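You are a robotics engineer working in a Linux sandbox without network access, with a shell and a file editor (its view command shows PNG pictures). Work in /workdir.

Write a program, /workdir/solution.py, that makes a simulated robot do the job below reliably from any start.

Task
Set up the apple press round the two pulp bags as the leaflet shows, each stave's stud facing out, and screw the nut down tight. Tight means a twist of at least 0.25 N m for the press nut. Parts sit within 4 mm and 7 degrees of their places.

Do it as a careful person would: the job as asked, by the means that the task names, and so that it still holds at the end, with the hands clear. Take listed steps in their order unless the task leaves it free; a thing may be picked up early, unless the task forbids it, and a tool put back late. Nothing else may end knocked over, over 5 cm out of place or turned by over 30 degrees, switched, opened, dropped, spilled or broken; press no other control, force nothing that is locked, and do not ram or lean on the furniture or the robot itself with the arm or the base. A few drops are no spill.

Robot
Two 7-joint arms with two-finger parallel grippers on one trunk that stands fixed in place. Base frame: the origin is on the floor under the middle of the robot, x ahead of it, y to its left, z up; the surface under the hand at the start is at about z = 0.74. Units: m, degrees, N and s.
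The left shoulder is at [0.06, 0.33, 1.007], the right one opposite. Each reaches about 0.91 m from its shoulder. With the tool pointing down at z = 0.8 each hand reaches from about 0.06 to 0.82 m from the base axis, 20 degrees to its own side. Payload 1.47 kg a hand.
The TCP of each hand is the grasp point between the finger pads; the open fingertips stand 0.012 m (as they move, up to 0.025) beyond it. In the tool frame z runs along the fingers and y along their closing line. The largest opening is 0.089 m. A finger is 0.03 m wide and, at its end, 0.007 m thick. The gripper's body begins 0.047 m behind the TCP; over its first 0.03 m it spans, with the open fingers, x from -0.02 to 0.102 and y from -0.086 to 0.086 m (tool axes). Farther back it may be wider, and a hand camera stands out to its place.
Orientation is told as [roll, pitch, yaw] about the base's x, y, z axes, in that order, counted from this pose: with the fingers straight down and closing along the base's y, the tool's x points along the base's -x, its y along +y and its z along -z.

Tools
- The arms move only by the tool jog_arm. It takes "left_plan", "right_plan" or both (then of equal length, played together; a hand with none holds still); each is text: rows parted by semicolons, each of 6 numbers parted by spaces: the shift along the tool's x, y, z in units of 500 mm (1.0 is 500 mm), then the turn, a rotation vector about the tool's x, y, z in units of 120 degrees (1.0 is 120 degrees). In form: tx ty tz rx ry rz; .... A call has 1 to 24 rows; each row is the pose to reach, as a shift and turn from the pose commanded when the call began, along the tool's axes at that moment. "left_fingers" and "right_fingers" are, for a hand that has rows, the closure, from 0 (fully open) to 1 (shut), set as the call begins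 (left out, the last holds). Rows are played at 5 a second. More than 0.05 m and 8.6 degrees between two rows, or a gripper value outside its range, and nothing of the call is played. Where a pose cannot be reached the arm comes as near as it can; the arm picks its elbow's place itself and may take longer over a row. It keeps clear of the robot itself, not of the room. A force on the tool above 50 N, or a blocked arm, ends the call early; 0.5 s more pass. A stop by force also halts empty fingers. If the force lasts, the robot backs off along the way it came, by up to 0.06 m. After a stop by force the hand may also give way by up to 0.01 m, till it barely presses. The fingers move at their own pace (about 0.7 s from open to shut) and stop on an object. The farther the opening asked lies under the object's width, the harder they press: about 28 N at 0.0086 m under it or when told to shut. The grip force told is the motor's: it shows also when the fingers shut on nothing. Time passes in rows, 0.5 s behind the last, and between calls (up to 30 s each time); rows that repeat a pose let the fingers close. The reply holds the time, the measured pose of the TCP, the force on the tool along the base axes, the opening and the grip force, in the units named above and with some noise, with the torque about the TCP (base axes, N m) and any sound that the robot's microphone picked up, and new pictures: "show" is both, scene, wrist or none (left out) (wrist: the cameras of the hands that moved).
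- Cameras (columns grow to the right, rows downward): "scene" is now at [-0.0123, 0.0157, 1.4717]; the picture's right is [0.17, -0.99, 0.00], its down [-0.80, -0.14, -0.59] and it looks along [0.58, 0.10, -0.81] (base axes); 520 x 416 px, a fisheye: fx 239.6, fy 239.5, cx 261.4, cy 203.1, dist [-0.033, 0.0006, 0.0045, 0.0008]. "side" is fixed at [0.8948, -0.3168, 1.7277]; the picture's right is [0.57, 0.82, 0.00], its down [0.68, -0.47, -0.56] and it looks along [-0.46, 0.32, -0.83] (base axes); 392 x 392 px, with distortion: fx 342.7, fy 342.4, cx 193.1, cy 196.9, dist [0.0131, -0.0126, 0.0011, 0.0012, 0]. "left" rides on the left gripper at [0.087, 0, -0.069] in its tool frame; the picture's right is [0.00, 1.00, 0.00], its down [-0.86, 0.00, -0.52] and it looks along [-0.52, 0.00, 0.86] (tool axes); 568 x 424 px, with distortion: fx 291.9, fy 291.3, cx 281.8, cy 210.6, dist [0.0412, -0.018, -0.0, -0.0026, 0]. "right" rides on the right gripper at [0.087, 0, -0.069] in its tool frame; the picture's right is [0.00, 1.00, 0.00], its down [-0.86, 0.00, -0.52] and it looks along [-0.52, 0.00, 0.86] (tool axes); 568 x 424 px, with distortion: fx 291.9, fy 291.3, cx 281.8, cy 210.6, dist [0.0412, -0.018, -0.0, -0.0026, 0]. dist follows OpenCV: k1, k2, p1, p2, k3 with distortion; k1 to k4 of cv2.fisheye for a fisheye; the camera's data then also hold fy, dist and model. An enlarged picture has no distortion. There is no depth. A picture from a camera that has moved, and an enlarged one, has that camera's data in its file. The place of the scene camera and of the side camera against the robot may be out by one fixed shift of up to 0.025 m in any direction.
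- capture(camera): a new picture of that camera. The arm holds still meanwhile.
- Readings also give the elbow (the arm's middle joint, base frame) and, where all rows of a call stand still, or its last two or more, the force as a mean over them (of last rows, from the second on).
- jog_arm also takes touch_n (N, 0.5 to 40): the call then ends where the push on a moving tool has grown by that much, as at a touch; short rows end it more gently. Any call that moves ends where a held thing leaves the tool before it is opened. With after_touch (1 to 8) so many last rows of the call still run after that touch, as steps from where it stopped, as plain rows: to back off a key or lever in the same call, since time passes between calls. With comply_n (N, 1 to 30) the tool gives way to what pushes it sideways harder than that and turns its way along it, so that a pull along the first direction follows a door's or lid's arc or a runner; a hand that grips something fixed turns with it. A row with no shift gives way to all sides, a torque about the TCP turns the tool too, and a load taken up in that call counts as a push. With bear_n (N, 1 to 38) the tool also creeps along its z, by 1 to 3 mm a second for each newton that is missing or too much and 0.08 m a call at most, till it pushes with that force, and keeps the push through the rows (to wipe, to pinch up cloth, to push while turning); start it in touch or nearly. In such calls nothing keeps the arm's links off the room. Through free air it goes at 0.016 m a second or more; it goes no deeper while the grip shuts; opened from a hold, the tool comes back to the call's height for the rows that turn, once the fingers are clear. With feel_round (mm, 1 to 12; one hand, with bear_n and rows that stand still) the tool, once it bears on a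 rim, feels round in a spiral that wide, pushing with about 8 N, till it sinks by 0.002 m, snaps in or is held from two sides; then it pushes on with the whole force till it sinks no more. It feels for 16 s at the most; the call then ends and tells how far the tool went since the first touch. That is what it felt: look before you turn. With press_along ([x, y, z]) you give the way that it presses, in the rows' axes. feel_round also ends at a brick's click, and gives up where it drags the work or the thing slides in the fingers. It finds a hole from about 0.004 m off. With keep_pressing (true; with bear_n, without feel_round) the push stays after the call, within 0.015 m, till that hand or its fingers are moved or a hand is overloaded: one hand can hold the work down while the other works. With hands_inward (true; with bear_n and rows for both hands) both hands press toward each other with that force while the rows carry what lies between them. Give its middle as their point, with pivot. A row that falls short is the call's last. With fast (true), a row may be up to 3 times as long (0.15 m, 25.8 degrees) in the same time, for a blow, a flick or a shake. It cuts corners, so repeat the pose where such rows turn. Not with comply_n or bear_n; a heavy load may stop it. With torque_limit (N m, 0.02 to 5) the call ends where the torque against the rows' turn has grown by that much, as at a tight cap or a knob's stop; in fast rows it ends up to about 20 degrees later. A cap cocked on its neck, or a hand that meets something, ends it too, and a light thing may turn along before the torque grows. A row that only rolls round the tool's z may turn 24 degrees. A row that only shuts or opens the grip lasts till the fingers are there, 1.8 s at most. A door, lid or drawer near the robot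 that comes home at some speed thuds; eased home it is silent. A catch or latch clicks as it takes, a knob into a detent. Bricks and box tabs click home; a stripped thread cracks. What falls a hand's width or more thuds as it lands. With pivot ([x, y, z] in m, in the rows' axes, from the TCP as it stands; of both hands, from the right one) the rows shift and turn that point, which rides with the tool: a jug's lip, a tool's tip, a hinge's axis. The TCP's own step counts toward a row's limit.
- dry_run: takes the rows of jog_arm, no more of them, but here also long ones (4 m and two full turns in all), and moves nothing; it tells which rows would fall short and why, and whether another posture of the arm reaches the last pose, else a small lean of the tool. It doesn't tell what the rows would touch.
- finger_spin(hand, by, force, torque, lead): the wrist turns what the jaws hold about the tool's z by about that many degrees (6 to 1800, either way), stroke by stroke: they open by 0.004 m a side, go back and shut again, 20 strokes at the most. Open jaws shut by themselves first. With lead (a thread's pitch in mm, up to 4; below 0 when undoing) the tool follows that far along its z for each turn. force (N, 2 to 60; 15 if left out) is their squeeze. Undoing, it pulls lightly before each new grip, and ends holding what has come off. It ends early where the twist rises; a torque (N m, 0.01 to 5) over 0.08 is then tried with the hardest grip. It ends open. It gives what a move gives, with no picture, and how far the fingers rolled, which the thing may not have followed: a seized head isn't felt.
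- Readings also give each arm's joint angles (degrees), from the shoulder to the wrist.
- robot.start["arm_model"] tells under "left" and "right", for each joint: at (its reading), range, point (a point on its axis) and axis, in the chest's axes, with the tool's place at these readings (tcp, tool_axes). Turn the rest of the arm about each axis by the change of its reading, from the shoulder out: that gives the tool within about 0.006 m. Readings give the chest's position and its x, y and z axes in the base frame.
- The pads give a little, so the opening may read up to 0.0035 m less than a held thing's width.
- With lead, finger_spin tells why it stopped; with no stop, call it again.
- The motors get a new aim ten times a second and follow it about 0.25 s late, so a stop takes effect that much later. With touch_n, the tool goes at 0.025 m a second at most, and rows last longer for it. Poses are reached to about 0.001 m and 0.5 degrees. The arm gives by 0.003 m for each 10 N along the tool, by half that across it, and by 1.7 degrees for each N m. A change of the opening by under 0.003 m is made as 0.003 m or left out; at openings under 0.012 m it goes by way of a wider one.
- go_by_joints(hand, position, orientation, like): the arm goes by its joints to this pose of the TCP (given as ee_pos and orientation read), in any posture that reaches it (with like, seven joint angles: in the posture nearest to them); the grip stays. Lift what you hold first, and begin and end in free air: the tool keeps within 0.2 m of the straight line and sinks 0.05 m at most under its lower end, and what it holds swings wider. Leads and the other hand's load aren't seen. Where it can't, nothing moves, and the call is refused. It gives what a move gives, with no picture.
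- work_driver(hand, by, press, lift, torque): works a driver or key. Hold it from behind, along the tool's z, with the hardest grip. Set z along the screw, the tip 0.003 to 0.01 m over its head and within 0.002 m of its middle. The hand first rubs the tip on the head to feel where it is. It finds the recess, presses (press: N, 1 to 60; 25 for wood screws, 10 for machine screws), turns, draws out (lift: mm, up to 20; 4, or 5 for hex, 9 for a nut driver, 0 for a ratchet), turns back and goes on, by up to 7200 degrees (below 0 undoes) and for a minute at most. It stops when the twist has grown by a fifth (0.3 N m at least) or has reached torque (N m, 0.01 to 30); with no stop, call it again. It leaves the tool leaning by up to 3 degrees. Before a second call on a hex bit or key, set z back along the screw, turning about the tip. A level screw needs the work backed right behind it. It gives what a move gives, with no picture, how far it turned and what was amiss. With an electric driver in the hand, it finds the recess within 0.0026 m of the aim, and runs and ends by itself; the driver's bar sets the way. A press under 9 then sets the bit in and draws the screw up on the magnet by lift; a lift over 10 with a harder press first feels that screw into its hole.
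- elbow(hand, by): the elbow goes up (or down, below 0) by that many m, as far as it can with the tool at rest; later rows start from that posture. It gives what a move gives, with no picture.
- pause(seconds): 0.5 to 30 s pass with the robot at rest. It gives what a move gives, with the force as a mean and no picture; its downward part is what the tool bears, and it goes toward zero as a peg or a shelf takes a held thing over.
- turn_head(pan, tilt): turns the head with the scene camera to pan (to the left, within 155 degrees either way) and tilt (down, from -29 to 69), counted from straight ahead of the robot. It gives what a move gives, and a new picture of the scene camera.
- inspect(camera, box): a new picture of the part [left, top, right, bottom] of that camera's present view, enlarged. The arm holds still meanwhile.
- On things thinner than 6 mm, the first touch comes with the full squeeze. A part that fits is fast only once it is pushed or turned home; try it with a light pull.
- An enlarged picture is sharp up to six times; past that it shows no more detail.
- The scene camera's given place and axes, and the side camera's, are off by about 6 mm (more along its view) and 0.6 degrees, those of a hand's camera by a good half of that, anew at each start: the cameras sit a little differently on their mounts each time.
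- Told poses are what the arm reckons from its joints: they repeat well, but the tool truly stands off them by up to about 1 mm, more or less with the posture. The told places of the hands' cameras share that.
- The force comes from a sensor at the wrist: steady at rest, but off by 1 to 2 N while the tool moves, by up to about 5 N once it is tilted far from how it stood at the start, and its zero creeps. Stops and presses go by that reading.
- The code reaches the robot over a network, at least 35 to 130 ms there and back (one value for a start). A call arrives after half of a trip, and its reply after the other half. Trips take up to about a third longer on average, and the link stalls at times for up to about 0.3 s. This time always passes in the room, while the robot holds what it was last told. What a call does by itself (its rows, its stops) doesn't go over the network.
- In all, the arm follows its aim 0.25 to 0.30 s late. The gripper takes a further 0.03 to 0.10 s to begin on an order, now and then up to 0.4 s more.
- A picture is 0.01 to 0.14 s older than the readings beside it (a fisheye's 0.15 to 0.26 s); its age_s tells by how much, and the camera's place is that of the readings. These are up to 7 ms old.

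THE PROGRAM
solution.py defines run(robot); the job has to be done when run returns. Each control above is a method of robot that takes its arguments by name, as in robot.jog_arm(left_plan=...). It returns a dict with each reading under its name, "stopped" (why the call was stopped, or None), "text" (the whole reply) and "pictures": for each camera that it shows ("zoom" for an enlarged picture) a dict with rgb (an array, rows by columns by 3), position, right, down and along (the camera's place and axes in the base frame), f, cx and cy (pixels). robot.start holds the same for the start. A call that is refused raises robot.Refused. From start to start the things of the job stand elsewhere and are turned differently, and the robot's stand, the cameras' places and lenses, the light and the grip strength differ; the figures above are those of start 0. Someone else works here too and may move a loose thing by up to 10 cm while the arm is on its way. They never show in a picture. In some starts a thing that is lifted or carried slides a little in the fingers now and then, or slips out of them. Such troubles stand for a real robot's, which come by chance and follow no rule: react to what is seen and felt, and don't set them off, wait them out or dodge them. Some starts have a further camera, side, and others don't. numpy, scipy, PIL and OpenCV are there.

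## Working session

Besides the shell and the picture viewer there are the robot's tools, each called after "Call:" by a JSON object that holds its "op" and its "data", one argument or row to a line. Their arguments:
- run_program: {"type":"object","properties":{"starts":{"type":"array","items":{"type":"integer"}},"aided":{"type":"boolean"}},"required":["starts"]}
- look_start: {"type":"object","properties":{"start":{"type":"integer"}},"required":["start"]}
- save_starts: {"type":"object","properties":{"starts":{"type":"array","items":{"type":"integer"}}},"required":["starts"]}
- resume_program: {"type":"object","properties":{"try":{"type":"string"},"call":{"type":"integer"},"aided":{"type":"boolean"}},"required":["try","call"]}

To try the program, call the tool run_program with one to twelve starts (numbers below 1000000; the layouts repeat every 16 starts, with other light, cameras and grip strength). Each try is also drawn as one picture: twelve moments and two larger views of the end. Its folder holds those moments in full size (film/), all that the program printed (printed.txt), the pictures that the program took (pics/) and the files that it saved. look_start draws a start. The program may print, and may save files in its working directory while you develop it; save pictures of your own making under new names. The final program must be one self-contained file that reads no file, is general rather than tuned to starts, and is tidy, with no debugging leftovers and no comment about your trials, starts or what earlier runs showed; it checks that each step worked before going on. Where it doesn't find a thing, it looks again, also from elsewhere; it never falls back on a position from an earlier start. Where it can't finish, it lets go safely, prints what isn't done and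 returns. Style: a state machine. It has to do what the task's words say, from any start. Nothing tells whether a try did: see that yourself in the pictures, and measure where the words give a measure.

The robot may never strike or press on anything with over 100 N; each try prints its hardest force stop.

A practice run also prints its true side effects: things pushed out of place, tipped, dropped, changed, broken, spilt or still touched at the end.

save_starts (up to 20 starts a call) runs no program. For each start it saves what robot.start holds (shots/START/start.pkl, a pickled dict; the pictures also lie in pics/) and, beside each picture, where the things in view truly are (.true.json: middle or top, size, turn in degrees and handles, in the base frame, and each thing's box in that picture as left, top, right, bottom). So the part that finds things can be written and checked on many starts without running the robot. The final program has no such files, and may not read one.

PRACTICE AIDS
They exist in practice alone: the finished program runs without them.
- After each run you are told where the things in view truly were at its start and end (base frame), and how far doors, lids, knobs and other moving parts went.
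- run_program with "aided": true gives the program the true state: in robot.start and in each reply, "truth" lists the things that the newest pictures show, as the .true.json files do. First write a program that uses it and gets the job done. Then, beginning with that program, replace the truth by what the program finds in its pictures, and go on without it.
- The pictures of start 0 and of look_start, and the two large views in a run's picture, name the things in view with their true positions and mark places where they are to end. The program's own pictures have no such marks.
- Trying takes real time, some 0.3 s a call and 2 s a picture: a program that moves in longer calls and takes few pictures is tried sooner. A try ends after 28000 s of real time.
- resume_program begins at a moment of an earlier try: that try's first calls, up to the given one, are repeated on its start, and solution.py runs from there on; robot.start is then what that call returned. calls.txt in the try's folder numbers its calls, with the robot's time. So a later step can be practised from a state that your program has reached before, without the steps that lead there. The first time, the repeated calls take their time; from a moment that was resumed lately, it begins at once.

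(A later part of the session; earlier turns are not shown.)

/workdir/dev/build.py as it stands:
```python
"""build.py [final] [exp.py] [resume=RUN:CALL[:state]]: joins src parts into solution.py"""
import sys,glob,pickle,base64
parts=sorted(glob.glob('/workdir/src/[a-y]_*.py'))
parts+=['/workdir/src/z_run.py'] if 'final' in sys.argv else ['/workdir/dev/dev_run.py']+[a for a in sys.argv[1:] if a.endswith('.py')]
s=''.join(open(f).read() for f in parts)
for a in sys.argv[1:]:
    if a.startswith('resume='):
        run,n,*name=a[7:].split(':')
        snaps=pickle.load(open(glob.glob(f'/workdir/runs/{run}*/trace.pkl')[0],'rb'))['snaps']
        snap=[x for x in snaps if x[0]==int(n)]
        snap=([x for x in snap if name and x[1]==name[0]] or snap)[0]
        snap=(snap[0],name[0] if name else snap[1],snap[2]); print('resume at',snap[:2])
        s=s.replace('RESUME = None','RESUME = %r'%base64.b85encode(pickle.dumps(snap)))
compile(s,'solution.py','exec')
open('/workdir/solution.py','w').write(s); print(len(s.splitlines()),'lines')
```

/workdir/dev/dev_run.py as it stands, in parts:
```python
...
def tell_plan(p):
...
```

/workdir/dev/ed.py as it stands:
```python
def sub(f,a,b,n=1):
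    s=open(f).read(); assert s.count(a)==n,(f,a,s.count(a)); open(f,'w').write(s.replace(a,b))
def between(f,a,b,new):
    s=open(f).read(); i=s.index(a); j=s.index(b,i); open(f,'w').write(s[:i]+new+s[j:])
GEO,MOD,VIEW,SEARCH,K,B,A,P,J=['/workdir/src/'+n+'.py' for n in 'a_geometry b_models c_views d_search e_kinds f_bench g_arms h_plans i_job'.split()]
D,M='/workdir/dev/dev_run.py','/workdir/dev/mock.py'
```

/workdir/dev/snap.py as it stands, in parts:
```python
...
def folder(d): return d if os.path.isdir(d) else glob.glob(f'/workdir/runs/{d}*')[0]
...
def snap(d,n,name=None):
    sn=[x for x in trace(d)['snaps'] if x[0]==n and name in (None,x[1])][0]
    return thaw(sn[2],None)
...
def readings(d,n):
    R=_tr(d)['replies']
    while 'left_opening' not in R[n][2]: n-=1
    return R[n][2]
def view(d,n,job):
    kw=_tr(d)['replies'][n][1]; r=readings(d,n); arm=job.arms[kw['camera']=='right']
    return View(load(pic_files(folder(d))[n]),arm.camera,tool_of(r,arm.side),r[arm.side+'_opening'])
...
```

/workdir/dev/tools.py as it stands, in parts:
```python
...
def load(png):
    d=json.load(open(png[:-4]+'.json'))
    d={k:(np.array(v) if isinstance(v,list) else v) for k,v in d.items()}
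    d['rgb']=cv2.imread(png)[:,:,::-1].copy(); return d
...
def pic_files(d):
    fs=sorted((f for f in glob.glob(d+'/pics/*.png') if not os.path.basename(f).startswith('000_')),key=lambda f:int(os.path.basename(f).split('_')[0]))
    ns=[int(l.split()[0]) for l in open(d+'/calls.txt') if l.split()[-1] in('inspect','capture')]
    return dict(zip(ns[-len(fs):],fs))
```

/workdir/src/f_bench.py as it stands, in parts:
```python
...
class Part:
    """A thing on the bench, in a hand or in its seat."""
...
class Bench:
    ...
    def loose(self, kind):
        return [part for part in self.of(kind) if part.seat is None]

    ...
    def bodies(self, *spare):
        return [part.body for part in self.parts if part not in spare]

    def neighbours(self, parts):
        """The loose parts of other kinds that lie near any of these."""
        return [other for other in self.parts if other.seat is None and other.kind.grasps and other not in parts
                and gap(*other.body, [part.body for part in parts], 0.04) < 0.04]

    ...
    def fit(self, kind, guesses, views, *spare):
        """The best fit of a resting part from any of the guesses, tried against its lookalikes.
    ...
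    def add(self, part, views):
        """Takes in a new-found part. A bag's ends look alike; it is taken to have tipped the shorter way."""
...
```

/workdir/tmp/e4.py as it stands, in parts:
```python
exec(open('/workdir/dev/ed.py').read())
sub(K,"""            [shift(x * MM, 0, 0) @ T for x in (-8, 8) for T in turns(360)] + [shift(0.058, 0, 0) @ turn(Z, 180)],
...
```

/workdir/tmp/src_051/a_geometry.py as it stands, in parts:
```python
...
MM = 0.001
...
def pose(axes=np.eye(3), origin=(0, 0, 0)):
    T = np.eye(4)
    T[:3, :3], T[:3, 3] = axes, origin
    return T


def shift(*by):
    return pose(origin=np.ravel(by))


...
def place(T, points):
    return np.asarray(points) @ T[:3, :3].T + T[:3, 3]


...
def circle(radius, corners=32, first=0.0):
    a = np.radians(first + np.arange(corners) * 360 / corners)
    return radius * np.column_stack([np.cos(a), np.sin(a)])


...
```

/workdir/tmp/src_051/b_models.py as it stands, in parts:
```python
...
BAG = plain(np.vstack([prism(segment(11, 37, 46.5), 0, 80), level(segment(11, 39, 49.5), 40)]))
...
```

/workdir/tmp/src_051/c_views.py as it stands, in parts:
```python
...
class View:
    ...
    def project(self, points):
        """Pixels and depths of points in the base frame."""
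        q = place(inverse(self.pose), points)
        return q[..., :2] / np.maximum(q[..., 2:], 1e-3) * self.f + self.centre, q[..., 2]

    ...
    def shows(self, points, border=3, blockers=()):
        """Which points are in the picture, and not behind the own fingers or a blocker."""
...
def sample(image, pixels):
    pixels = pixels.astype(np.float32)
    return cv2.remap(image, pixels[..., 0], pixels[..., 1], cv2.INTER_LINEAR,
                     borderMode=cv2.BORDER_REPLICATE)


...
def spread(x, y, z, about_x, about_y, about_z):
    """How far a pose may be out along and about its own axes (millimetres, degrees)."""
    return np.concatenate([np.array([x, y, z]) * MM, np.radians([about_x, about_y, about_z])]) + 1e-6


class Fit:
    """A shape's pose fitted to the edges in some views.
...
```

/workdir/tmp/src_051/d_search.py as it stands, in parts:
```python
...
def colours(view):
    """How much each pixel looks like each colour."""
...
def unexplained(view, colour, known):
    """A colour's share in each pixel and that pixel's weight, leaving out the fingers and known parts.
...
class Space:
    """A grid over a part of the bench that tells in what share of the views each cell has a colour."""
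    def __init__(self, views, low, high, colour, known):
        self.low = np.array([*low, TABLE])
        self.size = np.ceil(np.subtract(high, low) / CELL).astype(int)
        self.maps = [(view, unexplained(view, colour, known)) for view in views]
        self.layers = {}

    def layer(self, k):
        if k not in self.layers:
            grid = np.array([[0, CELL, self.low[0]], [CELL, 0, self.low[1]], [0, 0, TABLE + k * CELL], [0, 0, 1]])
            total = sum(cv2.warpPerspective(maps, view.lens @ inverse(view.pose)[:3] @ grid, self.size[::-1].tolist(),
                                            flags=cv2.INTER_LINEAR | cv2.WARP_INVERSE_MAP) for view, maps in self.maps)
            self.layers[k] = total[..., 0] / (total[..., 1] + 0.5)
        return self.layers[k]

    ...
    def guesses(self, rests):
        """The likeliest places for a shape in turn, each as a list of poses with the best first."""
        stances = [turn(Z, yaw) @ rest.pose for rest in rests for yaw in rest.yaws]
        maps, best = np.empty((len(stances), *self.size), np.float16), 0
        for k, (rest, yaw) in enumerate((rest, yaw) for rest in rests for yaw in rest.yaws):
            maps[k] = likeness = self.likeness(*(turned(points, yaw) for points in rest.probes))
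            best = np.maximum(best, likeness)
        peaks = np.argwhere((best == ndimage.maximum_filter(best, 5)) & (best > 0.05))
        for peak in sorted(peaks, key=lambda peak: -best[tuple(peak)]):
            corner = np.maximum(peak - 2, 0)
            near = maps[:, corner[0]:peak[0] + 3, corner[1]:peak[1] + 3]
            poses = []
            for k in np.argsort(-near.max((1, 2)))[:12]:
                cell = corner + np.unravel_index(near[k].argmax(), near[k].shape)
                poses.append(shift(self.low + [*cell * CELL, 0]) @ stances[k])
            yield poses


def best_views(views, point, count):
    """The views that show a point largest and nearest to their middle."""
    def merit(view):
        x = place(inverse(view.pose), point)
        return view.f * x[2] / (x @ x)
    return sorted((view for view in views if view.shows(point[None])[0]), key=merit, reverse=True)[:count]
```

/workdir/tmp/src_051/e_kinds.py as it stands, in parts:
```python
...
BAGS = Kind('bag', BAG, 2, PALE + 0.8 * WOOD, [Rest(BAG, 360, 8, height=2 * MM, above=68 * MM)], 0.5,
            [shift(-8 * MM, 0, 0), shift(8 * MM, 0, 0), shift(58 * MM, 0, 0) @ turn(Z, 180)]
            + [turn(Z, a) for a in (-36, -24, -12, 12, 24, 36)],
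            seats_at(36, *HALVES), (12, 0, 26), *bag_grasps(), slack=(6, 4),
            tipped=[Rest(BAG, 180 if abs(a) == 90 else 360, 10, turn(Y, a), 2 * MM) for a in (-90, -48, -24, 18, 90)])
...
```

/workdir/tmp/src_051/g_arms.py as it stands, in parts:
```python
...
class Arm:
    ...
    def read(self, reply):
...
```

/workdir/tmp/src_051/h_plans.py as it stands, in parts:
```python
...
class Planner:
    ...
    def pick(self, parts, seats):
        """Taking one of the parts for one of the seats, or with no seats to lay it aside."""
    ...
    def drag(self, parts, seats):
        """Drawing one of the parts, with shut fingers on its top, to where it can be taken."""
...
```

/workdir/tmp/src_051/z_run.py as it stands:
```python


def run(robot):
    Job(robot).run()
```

```bash
cd /workdir; cat > tmp/q.py <<'E'
exec(open('dev/snap.py').read())
import time
d='054_start600'
job=snap(d,258,'survey'); b=job.bench
vs=[view(d,n,job) for n in (253,255,257)]
for a in job.arms: a.read(readings(d,257))
b.add(Part(BAGS,pickle.load(open('tmp/bagT.pkl','rb'))),vs)
t0=time.time()
parts=b.loose(BAGS)
print(tell_plan(job.planner.pick(parts,[0])[1]), time.time()-t0)
print(tell_plan(job.planner.drag(parts,[0])[1]), time.time()-t0)
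print(tell_plan(job.planner.pick(b.neighbours(parts),[])[1]), time.time()-t0)
E
python3 tmp/q.py
cat > tmp/e.py <<'E'
exec(open('dev/ed.py').read())
sub(SEARCH,'''def best_views(''','''def tumbled(shape, colour, middle, views, count=3000):
    """Poses near a place, turned any way, in which a shape lies most within its colour; sifted from random ones."""
    random, corners = np.random.default_rng(0), shape.corners - shape.middle
    maps = [(view, np.minimum(colours(view) @ colour, 1)) for view in views]
    spins, places = Rotation.from_quat(random.normal(size=(count, 4))), np.tile(middle, (count, 1))
    for size in np.geomspace(1, 0.2, 10):
        spins = Rotation.from_rotvec(random.normal(0, 0.2 * size, (count, 3))) * spins
        places = places + random.normal(0, 8 * MM * size, (count, 3))
        points = 0.97 * corners @ spins.inv().as_matrix() + places[:, None]
        shares = sum(sample(share, view.project(points)[0]).mean(1) for view, share in maps)
        best = np.argsort(-shares)[:count // 10].repeat(10)
        spins, places = spins[best], places[best]
    return [pose(spin.as_matrix(), at) @ shift(-shape.middle) for spin, at in zip(spins[:120:10], places[::10])]


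def best_views(''')
E
python3 tmp/e.py; python3 dev/build.py; cat > tmp/q.py <<'E'
exec(open('dev/snap.py').read())
import time
d='054_start600'
job=snap(d,248,'survey'); b=job.bench
print(BAG.corners.shape)
pics=sorted(pic_files(folder(d)))
for ns in [(253,255,257),[n for n in pics if 258<n<=299],[n for n in pics if 299<n<=338]]:
    vs=[view(d,n,job) for n in ns]
    spot=job.unsure_spot
    space=Space(vs,spot[:2]-.24,spot[:2]+.24,BAGS.colour,b.parts)
    for k,poses in enumerate(itertools.islice(space.guesses(BAGS.tipped),3)):
        t0=time.time(); m=place(poses[0],BAG.middle)
        ts=tumbled(BAG,BAGS.colour,m,best_views(vs,m,6)); t1=time.time()
        qs=[round(float(Fit(BAG,T,best_views(vs,m,6),spread(8,6,6,6,10,12),(6,4,2.5,1.5),b.bodies()).quality),2) for T in ts]
        f=b.fit(BAGS,ts,vs)
        print(k,m*1000,'->',place(f.pose,BAG.middle)*1000,f.pose[:3,0],f.pose[:3,2],round(f.quality,2),round(f.cover,2),round(t1-t0,2),qs)
E
python3 tmp/q.py
```

```text
 0.07372641563415527
 0.07376575469970703
Pick l bridge at [345  10 753] tip [ 0  0 31] z [-0. -0. -1.] opening 0.049 way 2 0.3415868282318115
2699 lines
(33, 3)
0 [471.81  78.6  761.5 ] -> [468.15  64.35 766.83] [ 0.46 -0.64  0.61] [0.8  0.59 0.02] 0.23 0.99 0.11 [0.19, 0.23, 0.19, 0.2, 0.19, 0.19, 0.23, 0.2, 0.19, 0.19, 0.18, 0.16]
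1 [447.81  66.6  783.26] -> [468.41  64.03 766.14] [ 0.45 -0.64  0.62] [-0.81 -0.59 -0.03] 0.24 0.99 0.11 [0.31, 0.34, 0.21, 0.23, 0.17, 0.22, 0.2, 0.24, 0.21, 0.18, 0.16, 0.19]
2 [443.81  82.6  783.26] -> [468.59  65.22 765.28] [ 0.49 -0.6   0.63] [-0.77 -0.64 -0.  ] 0.22 0.99 0.1 [0.19, 0.16, 0.2, 0.21, 0.3, 0.17, 0.18, 0.17, 0.22, 0.19, 0.17, 0.18]
0 [479.81  82.6  783.26] -> [471.71  84.83 754.6 ] [ 0.82 -0.52 -0.26] [ 0.16  0.64 -0.75] 0.14 0.97 0.18 [0.11, 0.09, 0.1, 0.11, 0.1, 0.11, 0.12, 0.11, 0.09, 0.12, 0.11, 0.14]
1 [467.81  86.6  761.5 ] -> [470.74  93.35 748.11] [ 0.83 -0.46 -0.31] [ 0.12  0.7  -0.71] 0.13 0.98 0.18 [0.08, 0.13, 0.08, 0.11, 0.07, 0.12, 0.11, 0.1, 0.1, 0.11, 0.11, 0.11]
2 [475.81  70.6  783.26] -> [470.03  86.42 756.85] [ 0.84 -0.46 -0.3 ] [ 0.12  0.69 -0.72] 0.13 0.98 0.18 [0.1, 0.1, 0.12, 0.09, 0.12, 0.13, 0.13, 0.09, 0.11, 0.12, 0.11, 0.11]
0 [439.81  70.6  761.5 ] -> [448.84  76.59 757.75] [-0.09 -0.89 -0.44] [ 0.46 -0.43  0.78] 0.11 0.99 0.18 [0.13, 0.13, 0.13, 0.11, 0.11, 0.15, 0.16, 0.12, 0.12, 0.12, 0.14, 0.12]
1 [467.81 102.6  761.5 ] -> [463.92  79.37 764.94] [ 0.74 -0.54 -0.4 ] [0.66 0.46 0.6 ] 0.15 0.98 0.19 [0.12, 0.14, 0.14, 0.14, 0.14, 0.14, 0.13, 0.12, 0.11, 0.11, 0.13, 0.12]
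2 [471.81  78.6  761.5 ] -> [466.58  82.45 752.53] [ 0.7  -0.57 -0.43] [ 0.02  0.61 -0.79] 0.12 0.98 0.18 [0.08, 0.11, 0.09, 0.12, 0.08, 0.09, 0.08, 0.09, 0.09, 0.08, 0.11, 0.12]
```

```bash
cd /workdir; cat src/h_plans.py
```

```text
# ---------------------------------------------------------------- planning

# Each plan names the arm and the part, and the pose and posture in which the tool is to act.
Pick = collections.namedtuple('Pick', 'arm part tool posture way opening grasp')
Drag = collections.namedtuple('Drag', 'arm part tool posture way opening by')
Placing = collections.namedtuple('Placing', 'arm part tool posture opening seat place')
HandOver = collections.namedtuple('HandOver', 'arm part tool posture grasp taker_posture')

PASSING_SLACK, STAND_OFF = 7 * MM, 0.06
STROKE = [turn(Z, a) for a in range(0, 181, 20)]


def cheapest(options, work_out, enough=4):
    """The best cost and plan from options that each begin with what they cost at the least.

    `work_out` takes the rest of an option and gives what it adds to that cost with the plan, or None.
    """
    best = np.inf, None
    for cost, *option in sorted(options, key=lambda option: option[0]):
        if cost >= best[0] or not enough:
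            break
        if found := work_out(*option):
            best, enough = min(best, (cost + found[0], found[1]), key=lambda pair: pair[0]), enough - 1
    return best


@contextlib.contextmanager
def supposing(part, T):
    """Takes a part to be elsewhere for a while."""
    before, part.pose = part.pose, T
    try:
        yield
    finally:
        part.pose = before


def finger_room(part, grasp, things):
    """The tool's pose and the opening with the most room for a grasp, and the cost of what they lack."""
    def room(short, slack):
        tool = backed(part.pose @ grasp.pose, short)
        if place(tool, fingers(whole_mm(grasp.width)).corners)[:, 2].min() < TABLE + 0.8 * MM:
            return 0
        return min(Mover(grasp.width + 2 * by, things).room(tool, 4 * MM, 0) for by in (slack, 0))

    def work_out(short, slack):
        if (found := room(short, slack)) >= MM:
            return 0.25 * (4 - found / MM), (backed(part.pose @ grasp.pose, short), grasp.width + 2 * slack)
        return None
    slacks = part.kind.slack
    if room(grasp.short, slacks[-1]) < MM:
        return np.inf, None
    return cheapest([((0.08 * short + 0.2 * (slacks[0] - slack)) / MM, short, slack)
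                     for short in np.unique(np.linspace(0, grasp.short, 4)) for slack in slacks], work_out)


def can_pass(tool, width, grasp):
    """Whether a hand can come to a grasp while the other holds the part at `tool`, and that one can then leave."""
    hands = [(raised(tool, 2), width + 2 * PASSING_SLACK), (raised(grasp.pose, 2), grasp.width + 2 * PASSING_SLACK)]
    return all(Mover(opening, [(gripper(whole_mm(other_opening)), U)]).room(backed(T, by), 0.007) >= 0.007
               for by in np.linspace(0, STAND_OFF, 4) for (T, opening), (U, other_opening) in (hands, hands[::-1]))


class Planner:
    """Finds ways to take, pass and put down parts. Each method gives a cost and a plan, or infinity and None."""

    def __init__(self, bench, arms):
        self.bench, self.arms = bench, arms

    def reaches(self, arm, tools):
        """For each pose of the tool a posture and its cost, which is higher at and near where the arm has failed."""
        postures, costs = arm.chain.postures(tools, arm.joints)
        for T in arm.failed:
            differences = abs(np.reshape(tools, (-1, 4, 4)) - T)
            distances, angles = differences[:, :3, 3].max(1), differences[:, :3, :3].max((1, 2))
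            costs += 0.4 * (distances < 0.07) + 1.2 * ((distances < 0.012) & (angles < 0.2))
        return zip(postures, costs)

    def approach(self, arm, part, grasp, posture):
        """Works out a pick by one grasp: the way in for the open hand, and a way out with the part."""
        things = self.bench.bodies(part)
        cost, found = finger_room(part, grasp, things)
        if not found or not arm.links_are_free(posture):
            return None
        tool, opening = found
        if part.seat is not None and arm.trace([tool @ turned for turned in STROKE], posture) is None:
            return None
        way_in = arm.way_out(Mover(opening, things + [part.body]), tool, posture)
        load = [] if part.seat is not None else [(part.shape, inverse(tool) @ part.pose)]
        way_out = way_in and arm.way_out(Mover(grasp.width, things, load), tool, posture)
        if not way_out:
            return None
        cost += 0.2 * (len(way_in[0]) > 2) + 0.8 * (len(way_out[0]) > 2)
        return cost, Pick(arm, part, tool, way_in[1], way_in[0][::-1], opening, grasp)

    def pick(self, parts, seats):
        """Taking one of the parts for one of the seats, or with no seats to lay it aside."""
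        @functools.cache
        def seating_cost(arm, grasp):
            only = parts[0] if len(parts) == 1 else None
            return self.seating(arm, parts[0].kind, inverse(grasp.pose), grasp.width, seats, only)[0]

        def onward_cost(arm, part, grasp):
            if grasp in part.kind.setting and seating_cost(arm, grasp) < np.inf:
                return seating_cost(arm, grasp)
            if part.kind in PASSED:
                for taking in part.kind.setting:
                    if can_pass(grasp.pose, grasp.width, taking) and seating_cost(arm.other, taking) < np.inf:
                        return 1.2
                if any(can_pass(grasp.pose, grasp.width, taking) for taking in PASSED[part.kind]):
                    return 3
            return 8

        def work_out(arm, part, grasp, posture):
            found = self.approach(arm, part, grasp, posture)
            return found and (found[0] + (onward_cost(arm, part, grasp) if seats else 0), found[1])
        ways = [(part, grasp) for part in parts for grasp in part.kind.grasps
                if points_down(part.pose @ grasp.pose, 60)]
        tools, options = [part.pose @ grasp.pose for part, grasp in ways], []
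        for arm in self.arms if ways else ():
            for (part, grasp), tool, (posture, cost) in zip(ways, tools, self.reaches(arm, tools)):
                cost += grasp.cost + 1 + tool[2, 2] - 8 * (part.middle[2] - TABLE) - 0.3 * arm.other.is_home
                options.append((cost, arm, part, grasp, posture))
        return cheapest(options, work_out, 8)

    def seating(self, arm, kind, hold, width, seats, part):
        """Putting a part that an arm holds so into one of the seats."""
        things = self.bench.bodies(part)

        def work_out(seat, T, tool, posture):
            slacks = [(min(Mover(width + 2 * by, things).room(tool, 3 * MM) for by in (slack, 0)), slack)
                      for slack in (5 * MM, 4 * MM, 3 * MM)]
            room, slack = max(slacks, key=lambda pair: pair[0] + 0.4 * pair[1])
            path = [tool @ turned for turned in (STROKE if kind is NUTS else STROKE[:1])]
            if room < MM or not arm.links_are_free(posture) or arm.trace(path, posture) is None:
                return None
            over = tool @ hold @ shift(kind.entry) @ inverse(hold)
            way_in = arm.way_out(Mover(width, things, [(kind.shape, hold)]), over, posture)
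            opened = Mover(width + 2 * slack, things + [(kind.shape, tool @ hold)])
            if not way_in or not arm.way_out(opened, tool, posture):
                return None
            return 0.3 * (3 - room / MM), Placing(arm, part, tool, posture, width + 2 * slack, seat, T)
        strays = [stray.body for stray in self.bench.strays() if stray is not part]
        press, tilt = self.bench.press.pose, 15 if kind in (WASHERS, NUTS) else 45
        places = [(seat, T, raised(press @ T @ inverse(hold), kind.drop))
                  for seat in seats for T in kind.seats[seat] if gap(kind.shape, press @ T, strays, MM) > 0]
        places = [(seat, T, tool) for seat, T, tool in places if points_down(tool, tilt)]
        found = self.reaches(arm, [tool for _, _, tool in places]) if places else ()
        return cheapest([(cost + 0.25 * seats.index(seat), seat, T, tool, posture)
                         for (seat, T, tool), (posture, cost) in zip(places, found)], work_out, 3)

    def meeting_spots(self, arm, part):
        """Poses in the air beside the press for a part that has its top turned towards an arm."""
        middle, centred = self.bench.press.pose[:3, 3], shift(-part.shape.middle * (part.kind is BAGS))
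        return [shift(middle + [-0.1, y, 0.21]) @ turn(Z, arm.sign * towards) @ turn(Y, lean) @ roll @ centred
                for y in (0.19, -0.19) for towards in (60, 90, 120) for lean in (0, 25, 50, 75) for roll in turns(30)]

    def hand_over(self, giver, seats):
        """Passing a part so that the other hand has it by its top end or, failing that, by its bottom end."""
        part, taker, held_at = giver.held, giver.other, inverse(giver.hold)
        kind, things = part.kind, self.bench.bodies(part)
        tops = [(grasp.cost + self.seating(taker, kind, inverse(grasp.pose), grasp.width, seats, part)[0], grasp)
                for grasp in kind.setting if can_pass(held_at, giver.width, grasp)]
        takings = sorted([pair for pair in tops if pair[0] < np.inf], key=lambda pair: pair[0])[:6]
        end = np.eye(4) if takings else turn(X, 180)
        if not takings:
            takings = [(grasp.cost, grasp) for grasp in PASSED[kind] if can_pass(held_at, giver.width, grasp)][:8]
        if not takings:
            return np.inf, None
        spots = [T @ end for T in self.meeting_spots(taker, part)] + [part.pose]
        gives = [(cost - 0.6 * giver.is_at(T @ held_at), T, posture)
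                 for T, (posture, cost) in zip(spots, self.reaches(giver, [T @ held_at for T in spots]))]
        pairs = list(itertools.product(sorted(gives, key=lambda give: give[0])[:90], takings))
        takes = self.reaches(taker, [T @ grasp.pose for (_, T, _), (_, grasp) in pairs])

        def work_out(T, posture, grasp, taker_posture):
            for arm, tool, joints in ((giver, T @ held_at, posture), (taker, T @ grasp.pose, taker_posture)):
                if not all(Mover(0.05, things, [(part.shape, inverse(tool) @ T)]).is_free(backed(tool, by))
                           for by in (0, STAND_OFF)) or arm.trace([backed(tool, STAND_OFF)], joints) is None:
                    return None
            if giver.links_are_free(posture, taker_posture) and taker.links_are_free(taker_posture, posture):
                return 0, HandOver(giver, part, T @ held_at, posture, grasp, taker_posture)
            return None
        options = [(give + taking + take, T, posture, grasp, taker_posture)
                   for ((give, T, posture), (taking, grasp)), (taker_posture, take) in zip(pairs, takes)]
        return cheapest(options, work_out)

    def free_spots(self, part):
        """The roomiest spots on the bench among the things, each some way from the others."""
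        spots = np.mgrid[-0.3:0.3:0.02, -0.6:0.6:0.02].reshape(2, -1).T + self.bench.press.pose[:2, 3]
        spots = spots[self.bench.spans(spots)]
        rooms = np.min([solids.distance(place(inverse(T), level(spots, TABLE + height)))
                        for solids, T in self.bench.bodies(part) for height in (0.005, 0.04)], 0)
        chosen = []
        for spot in spots[np.argsort(-rooms)]:
            if len(chosen) < 16 and all(np.linalg.norm(spot - other) > 0.05 for other in chosen):
                chosen.append(spot)
        return chosen

    def clearing(self, arm, seats):
        """Putting what an arm holds on a free spot from where it can go on to one of the seats.

        What can't be laid flat is put down as it hangs in the fingers.
        """
        part = arm.held
        things = self.bench.bodies(part)

        def work_out(T, tool, posture):
            opening = arm.width + 2 * part.kind.slack[0]
            room = Mover(opening, things, [(part.shape, arm.hold)]).room(tool, 0.03, 0)
            if room < 0.006 or Mover(opening, ()).room(tool, 0, TABLE - 0.01) < 0 or not arm.links_are_free(posture):
                return None
            with supposing(part, T):
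                onward = min(self.pick([part], seats)[0], 12) if seats else 0
            return 60 * (0.03 - room) + onward, Placing(arm, part, tool, posture, opening, None, T)

        def best(stances):
            places = [on_table(*spot, yaw) @ Rest(part.shape, 1, 1, stance).pose
                      for spot in self.free_spots(part) for stance in stances for yaw in range(0, 360, 30)]
            places = [T for T in places if points_down(T @ inverse(arm.hold), 55)]
            tools = [T @ inverse(arm.hold) for T in places]
            found = self.reaches(arm, tools) if tools else ()
            return cheapest([(cost + 1 + tool[2, 2], T, tool, posture)
                             for T, tool, (posture, cost) in zip(places, tools, found)], work_out, 8)
        flat = best(part.kind.stances)
        return flat if flat[1] else best([pose((DOWN @ arm.hold)[:3, :3])])

    def drag(self, parts, seats):
        """Drawing one of the parts, with shut fingers on its top, to where it can be taken."""
        def work_out(arm, part, tool, posture):
            things = self.bench.bodies(part)
            way_in = Mover(0, things).room(tool, 4 * MM, 0) >= 4 * MM and arm.way_out(Mover(0, things), tool, posture)
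            if not way_in or not arm.links_are_free(posture):
                return None
            mover = Mover(0, things, [(part.shape, inverse(tool) @ part.pose)])

            def leads_on(by):
                if mover.is_clear([*finely([tool, shift(by) @ tool]), tool], 3 * MM, 0, 0):
                    with supposing(part, shift(by) @ part.pose):
                        cost = self.pick([part], seats)[0]
                    return cost < np.inf and (cost, Drag(arm, part, tool, way_in[1], way_in[0][::-1], 0, by))
                return None
            ways = [way * length for way in level(circle(1, 16, heading(tool)), 0) for length in (0.02, 0.035, 0.05)]
            best = cheapest([(10 * np.linalg.norm(by) - 40 * mover.room(shift(by) @ tool, 0.025, 0), by)
                             for by in ways if self.bench.spans((part.middle + by)[:2]) or by[:2] @ (
                                 self.bench.press.pose[:2, 3] - part.middle[:2]) > 0], leads_on, 2)
            return best[1] and best
        low = [part for part in parts if np.ptp(place(part.pose, part.shape.corners)[:, 2]) < 0.045]
        tops = [(part, grasp, next(T for T in (raised(part.pose @ grasp.pose, h) for h in np.arange(0, 0.2, 0.002))
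                                   if Mover(0, [part.body]).room(T, MM, 0) >= MM))
                for part in low for grasp in part.kind.grasps if points_down(part.pose @ grasp.pose, 18)]
        tools = [tool for _, _, tool in tops]
        options = [(cost + grasp.cost, arm, part, tool, posture) for arm in (self.arms if tops else ())
                   for (part, grasp, tool), (posture, cost) in zip(tops, self.reaches(arm, tools))]
        return cheapest(options, work_out, 2)
```

```bash
cd /workdir; cat > tmp/e.py <<'E'
exec(open('dev/ed.py').read())
between(SEARCH,'def tumbled(','def best_views(','''def tumbled(shape, colour, middle, views, count=3000):
    """Poses near a place, turned any way, in which a shape's outline is that of its colour; sifted from random ones."""
    random, corners, ways = np.random.default_rng(0), shape.corners - shape.middle, circle(1, 16)
    maps = [(view, np.minimum(colours(view) @ colour, 1)) for view in views]
    spins, places = Rotation.from_quat(random.normal(size=(count, 4))), np.tile(middle, (count, 1))
    for size in np.geomspace(1, 0.2, 12):
        spins = Rotation.from_rotvec(random.normal(0, 0.2 * size, (count, 3))) * spins
        places, merits = places + random.normal(0, 8 * MM * size, (count, 3)), 0
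        for view, share in maps:
            pixels, depths = view.project(corners @ spins.inv().as_matrix() + places[:, None])
            outline = np.take_along_axis(pixels, (pixels @ ways.T).argmax(1)[..., None], 1)
            step = 10 * MM * size * view.f / depths.mean() * ways
            merits += (sample(share, outline - step) - sample(share, outline + step)).mean(1)
        best = np.argsort(-merits)[:count // 10].repeat(10)
        spins, places = spins[best], places[best]
    return [pose(spin.as_matrix(), at) @ shift(-shape.middle) for spin, at in zip(spins[:120:10], places[::10])]


''')
E
python3 tmp/e.py; python3 dev/build.py; python3 tmp/q.py
```

```text
2702 lines
(33, 3)
0 [471.81  78.6  761.5 ] -> [469.95  68.19 771.64] [ 0.75 -0.51  0.42] [0.53 0.84 0.08] 0.22 0.98 0.36 [0.22, 0.2, 0.23, 0.22, 0.24, 0.18, 0.19, 0.23, 0.17, 0.24, 0.21, 0.21]
1 [447.81  66.6  783.26] -> [472.94  58.5  760.95] [ 0.8  -0.58  0.14] [0.54 0.81 0.23] 0.22 0.97 0.38 [0.22, 0.26, 0.2, 0.19, 0.29, 0.2, 0.16, 0.19, 0.22, 0.23, 0.2, 0.22]
2 [443.81  82.6  783.26] -> [456.06  73.12 766.93] [-0.26  0.15 -0.95] [ 0.38 -0.89 -0.24] 0.8 0.97 0.4 [0.23, 0.27, 0.25, 0.26, 0.37, 0.26, 0.24, 0.3, 0.79, 0.35, 0.79, 0.23]
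0 [479.81  82.6  783.26] -> [456.64  85.9  771.04] [-0.23  0.65  0.72] [-0.97 -0.14 -0.19] 0.2 0.98 0.77 [0.2, 0.2, 0.19, 0.11, 0.19, 0.17, 0.2, 0.2, 0.17, 0.2, 0.21, 0.22]
1 [467.81  86.6  761.5 ] -> [448.94  76.51 779.08] [-0.89  0.45  0.08] [-0.38 -0.64 -0.67] 0.17 0.97 0.78 [0.18, 0.19, 0.18, 0.26, 0.15, 0.21, 0.13, 0.17, 0.15, 0.14, 0.27, 0.16]
2 [475.81  70.6  783.26] -> [475.93  65.78 773.51] [ 0.87 -0.48  0.05] [-0.32 -0.49  0.81] 0.2 0.95 0.76 [0.2, 0.2, 0.14, 0.2, 0.2, 0.2, 0.21, 0.2, 0.2, 0.21, 0.28, 0.14]
0 [439.81  70.6  761.5 ] -> [450.09  76.71 783.58] [-0.8   0.44  0.4 ] [ 0.01  0.68 -0.73] 0.23 0.96 0.74 [0.14, 0.21, 0.23, 0.15, 0.23, 0.23, 0.18, 0.26, 0.21, 0.16, 0.22, 0.15]
1 [467.81 102.6  761.5 ] -> [460.39  92.49 768.31] [0.16 0.79 0.6 ] [-0.99  0.15  0.07] 0.17 0.94 0.74 [0.17, 0.16, 0.18, 0.16, 0.14, 0.17, 0.16, 0.15, 0.17, 0.18, 0.15, 0.16]
2 [471.81  78.6  761.5 ] -> [469.51  70.1  762.76] [ 0.79 -0.58 -0.21] [0.6  0.64 0.48] 0.15 0.97 0.75 [0.15, 0.15, 0.13, 0.13, 0.15, 0.14, 0.14, 0.13, 0.17, 0.17, 0.13, 0.15]
```

```bash
cd /workdir; cat > tmp/e.py <<'E'
exec(open('dev/ed.py').read())
between(SEARCH,'def tumbled(','def best_views(','''def tumbled(shape, colour, middle, views, count=800):
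    """The poses near a place, turned any way, in which a shape's outline best matches that of its colour.

    Each of many random poses takes those of some random steps that better it.
    """
    random, corners, ways = np.random.default_rng(0), shape.corners - shape.middle, circle(1, 16)
    maps = [cv2.GaussianBlur(np.minimum(colours(view) @ colour, 1), None, view.f / 150) for view in views]

    def merit(poses, view, share):
        pixels, depths = view.project(corners @ poses[:, :3, :3].transpose(0, 2, 1) + poses[:, None, :3, 3])
        outline = np.take_along_axis(pixels, (pixels @ ways.T).argmax(1)[..., None], 1)
        step = 5 * MM * view.f / depths.mean() * ways
        return (sample(share, outline - step) - sample(share, outline + step)).mean(1)
    poses, merits = np.tile(shift(middle), (count, 1, 1)), np.full(count, -np.inf)
    for size in (20, *np.geomspace(1.5, 0.2, 100)):
        tried = poses.copy()
        tried[:, :3, :3] @= Rotation.from_rotvec(random.normal(0, 0.2 * size, (count, 3))).as_matrix()
        tried[:, :3, 3] += random.normal(0, 5 * MM * min(size, 1), (count, 3))
        found = sum(merit(tried, *pair) for pair in zip(views, maps))
        poses[found > merits], merits = tried[found > merits], np.maximum(found, merits)
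    return list(poses[np.argsort(-merits)[:12]] @ shift(-shape.middle))


''')
E
python3 tmp/e.py; python3 dev/build.py; python3 tmp/q.py; python3 -c "import numpy; print(numpy.__version__)"
```

```text
2707 lines
(33, 3)
0 [471.81  78.6  761.5 ] -> [456.02  73.13 766.97] [-0.26  0.14 -0.95] [-0.38  0.89  0.24] 0.8 0.97 0.54 [0.19, 0.18, 0.21, 0.21, 0.36, 0.2, 0.19, 0.79, 0.2, 0.79, 0.23, 0.8]
1 [447.81  66.6  783.26] -> [456.04  73.13 766.95] [-0.26  0.15 -0.95] [-0.38  0.89  0.24] 0.79 0.97 0.54 [0.19, 0.2, 0.17, 0.2, 0.19, 0.25, 0.33, 0.2, 0.24, 0.79, 0.22, 0.25]
2 [443.81  82.6  783.26] -> [456.01  73.15 767.  ] [-0.26  0.14 -0.95] [-0.38  0.89  0.24] 0.8 0.98 0.55 [0.19, 0.79, 0.19, 0.79, 0.79, 0.2, 0.19, 0.79, 0.42, 0.33, 0.17, 0.26]
0 [479.81  82.6  783.26] -> [474.38  64.65 774.12] [ 0.86 -0.52 -0.  ] [-0.31 -0.52  0.79] 0.2 0.95 1.12 [0.25, 0.22, 0.26, 0.25, 0.27, 0.3, 0.28, 0.15, 0.28, 0.18, 0.2, 0.26]
1 [467.81  86.6  761.5 ] -> [458.78  85.39 767.09] [-0.12  0.77  0.63] [0.99 0.04 0.14] 0.19 0.98 1.11 [0.26, 0.23, 0.26, 0.25, 0.23, 0.27, 0.28, 0.23, 0.19, 0.28, 0.17, 0.24]
2 [475.81  70.6  783.26] -> [469.12  63.6  766.13] [ 0.55 -0.49 -0.68] [-0.84 -0.3  -0.46] 0.24 0.91 1.16 [0.27, 0.23, 0.24, 0.24, 0.24, 0.26, 0.17, 0.2, 0.2, 0.27, 0.13, 0.13]
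0 [439.81  70.6  761.5 ] -> [471.23  65.75 757.15] [ 0.57 -0.53 -0.63] [0.82 0.3  0.49] 0.24 0.92 1.1 [0.27, 0.25, 0.23, 0.25, 0.17, 0.22, 0.17, 0.22, 0.2, 0.27, 0.19, 0.21]
1 [467.81 102.6  761.5 ] -> [470.93  62.65 759.11] [ 0.57 -0.62 -0.54] [0.81 0.31 0.5 ] 0.23 0.91 1.16 [0.24, 0.24, 0.17, 0.16, 0.18, 0.16, 0.15, 0.15, 0.16, 0.24, 0.17, 0.16]
2 [471.81  78.6  761.5 ] -> [471.7   64.62 759.6 ] [ 0.58 -0.51 -0.63] [0.81 0.34 0.48] 0.23 0.9 1.14 [0.22, 0.22, 0.25, 0.25, 0.23, 0.25, 0.2, 0.26, 0.23, 0.22, 0.24, 0.24]
2.3.5
```

```bash
cd /workdir; cat > tmp/e.py <<'E'
exec(open('dev/ed.py').read())
between(SEARCH,'def tumbled(','def best_views(','')
sub(SEARCH,'''            yield poses

''','''            yield poses

    def tumbled(self, shape, guess, count=800):
        """The poses near a guess, turned any way, in which a shape's outline best matches that of the colour.

        Each of many random poses takes those of some random steps that better it.
        """
        random, corners, ways = np.random.default_rng(len(self.layers)), shape.corners - shape.middle, circle(1, 16)
        whole = [view for view in self.maps if view.shows(place(guess, shape.corners), 10).all()]
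        shares = {view: cv2.GaussianBlur(self.maps[view][..., 0], None, view.f / 150)
                  for view in best_views(whole, place(guess, shape.middle), 4)}

        def merit(poses, view):
            pixels, depths = view.project(corners @ poses[:, :3, :3].transpose(0, 2, 1) + poses[:, None, :3, 3])
            outline = np.take_along_axis(pixels, (pixels @ ways.T).argmax(1)[..., None], 1)
            step = 5 * MM * view.f / depths.mean() * ways
            return (sample(shares[view], outline - step) - sample(shares[view], outline + step)).mean(1)
        poses, merits = np.tile(guess @ shift(shape.middle), (count, 1, 1)), np.full(count, -np.inf)
        for size in (20, *np.geomspace(1.5, 0.2, 100)):
            tried = poses.copy()
            tried[:, :3, :3] = poses[:, :3, :3] @ Rotation.from_rotvec(random.normal(0, size / 5, (count, 3))).as_matrix()
            tried[:, :3, 3] += random.normal(0, 5 * MM * min(size, 1), (count, 3))
            found = sum(merit(tried, view) for view in shares)
            poses[found > merits], merits = tried[found > merits], np.maximum(found, merits)
        return list(poses[np.argsort(-merits)[:12]] @ shift(-shape.middle))

''')
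sub(SEARCH,'self.maps = [(view, unexplained(view, colour, known)) for view in views]','self.maps = {view: unexplained(view, colour, known) for view in views}')
sub(SEARCH,'''                                            flags=cv2.INTER_LINEAR | cv2.WARP_INVERSE_MAP) for view, maps in self.maps)''','''                                            flags=cv2.INTER_LINEAR | cv2.WARP_INVERSE_MAP)
                        for view, maps in self.maps.items())''')
sub(SEARCH,'np.random.default_rng(len(self.layers))','np.random.default_rng(0)')
E
python3 tmp/e.py; python3 dev/build.py; sed -i 's/ts=tumbled(BAG,BAGS.colour,m,best_views(vs,m,6))/ts=space.tumbled(BAG,poses[0])/' tmp/q.py; python3 tmp/q.py
```

```text
2709 lines
(33, 3)
0 [471.81  78.6  761.5 ] -> [456.04  73.13 766.95] [-0.26  0.15 -0.95] [ 0.38 -0.89 -0.24] 0.8 0.97 0.5 [0.8, 0.8, 0.19, 0.2, 0.79, 0.19, 0.8, 0.8, 0.79, 0.23, 0.23, 0.79]
1 [447.81  66.6  783.26] -> [456.05  73.16 766.98] [-0.26  0.15 -0.95] [ 0.38 -0.89 -0.24] 0.8 0.97 0.55 [0.24, 0.2, 0.19, 0.8, 0.37, 0.43, 0.22, 0.37, 0.31, 0.79, 0.43, 0.79]
2 [443.81  82.6  783.26] -> [456.07  73.12 766.91] [-0.26  0.15 -0.95] [-0.38  0.89  0.24] 0.8 0.97 0.5 [0.25, 0.23, 0.25, 0.26, 0.8, 0.2, 0.8, 0.35, 0.37, 0.36, 0.8, 0.35]
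0 [479.81  82.6  783.26] -> [457.07  71.76 766.11] [-0.24  0.12 -0.96] [ 0.37 -0.9  -0.21] 0.76 0.96 0.7 [0.27, 0.18, 0.28, 0.27, 0.13, 0.19, 0.16, 0.27, 0.76, 0.13, 0.12, 0.2]
1 [467.81  86.6  761.5 ] -> [457.01  71.79 766.2 ] [-0.24  0.13 -0.96] [ 0.37 -0.9  -0.21] 0.76 0.96 0.71 [0.75, 0.75, 0.76, 0.76, 0.75, 0.76, 0.76, 0.12, 0.18, 0.26, 0.13, 0.28]
2 [475.81  70.6  783.26] -> [452.41  75.35 780.99] [-0.83  0.48  0.27] [-0.12 -0.64  0.76] 0.21 0.95 0.68 [0.16, 0.19, 0.17, 0.19, 0.21, 0.2, 0.26, 0.18, 0.19, 0.18, 0.22, 0.29]
0 [439.81  70.6  761.5 ] -> [456.37  72.49 766.09] [-0.25  0.14 -0.96] [-0.38  0.9   0.23] 0.77 0.95 0.52 [0.21, 0.21, 0.77, 0.77, 0.77, 0.2, 0.25, 0.77, 0.77, 0.22, 0.77, 0.2]
1 [467.81 102.6  761.5 ] -> [462.44  82.3  771.51] [0.19 0.96 0.21] [-0.95  0.23 -0.21] 0.17 0.96 0.69 [0.17, 0.2, 0.16, 0.16, 0.18, 0.19, 0.17, 0.2, 0.19, 0.16, 0.2, 0.17]
2 [471.81  78.6  761.5 ] -> [456.37  72.49 766.08] [-0.25  0.14 -0.96] [-0.38  0.9   0.23] 0.77 0.95 0.69 [0.76, 0.76, 0.77, 0.76, 0.76, 0.76, 0.76, 0.23, 0.76, 0.16, 0.15, 0.15]
```

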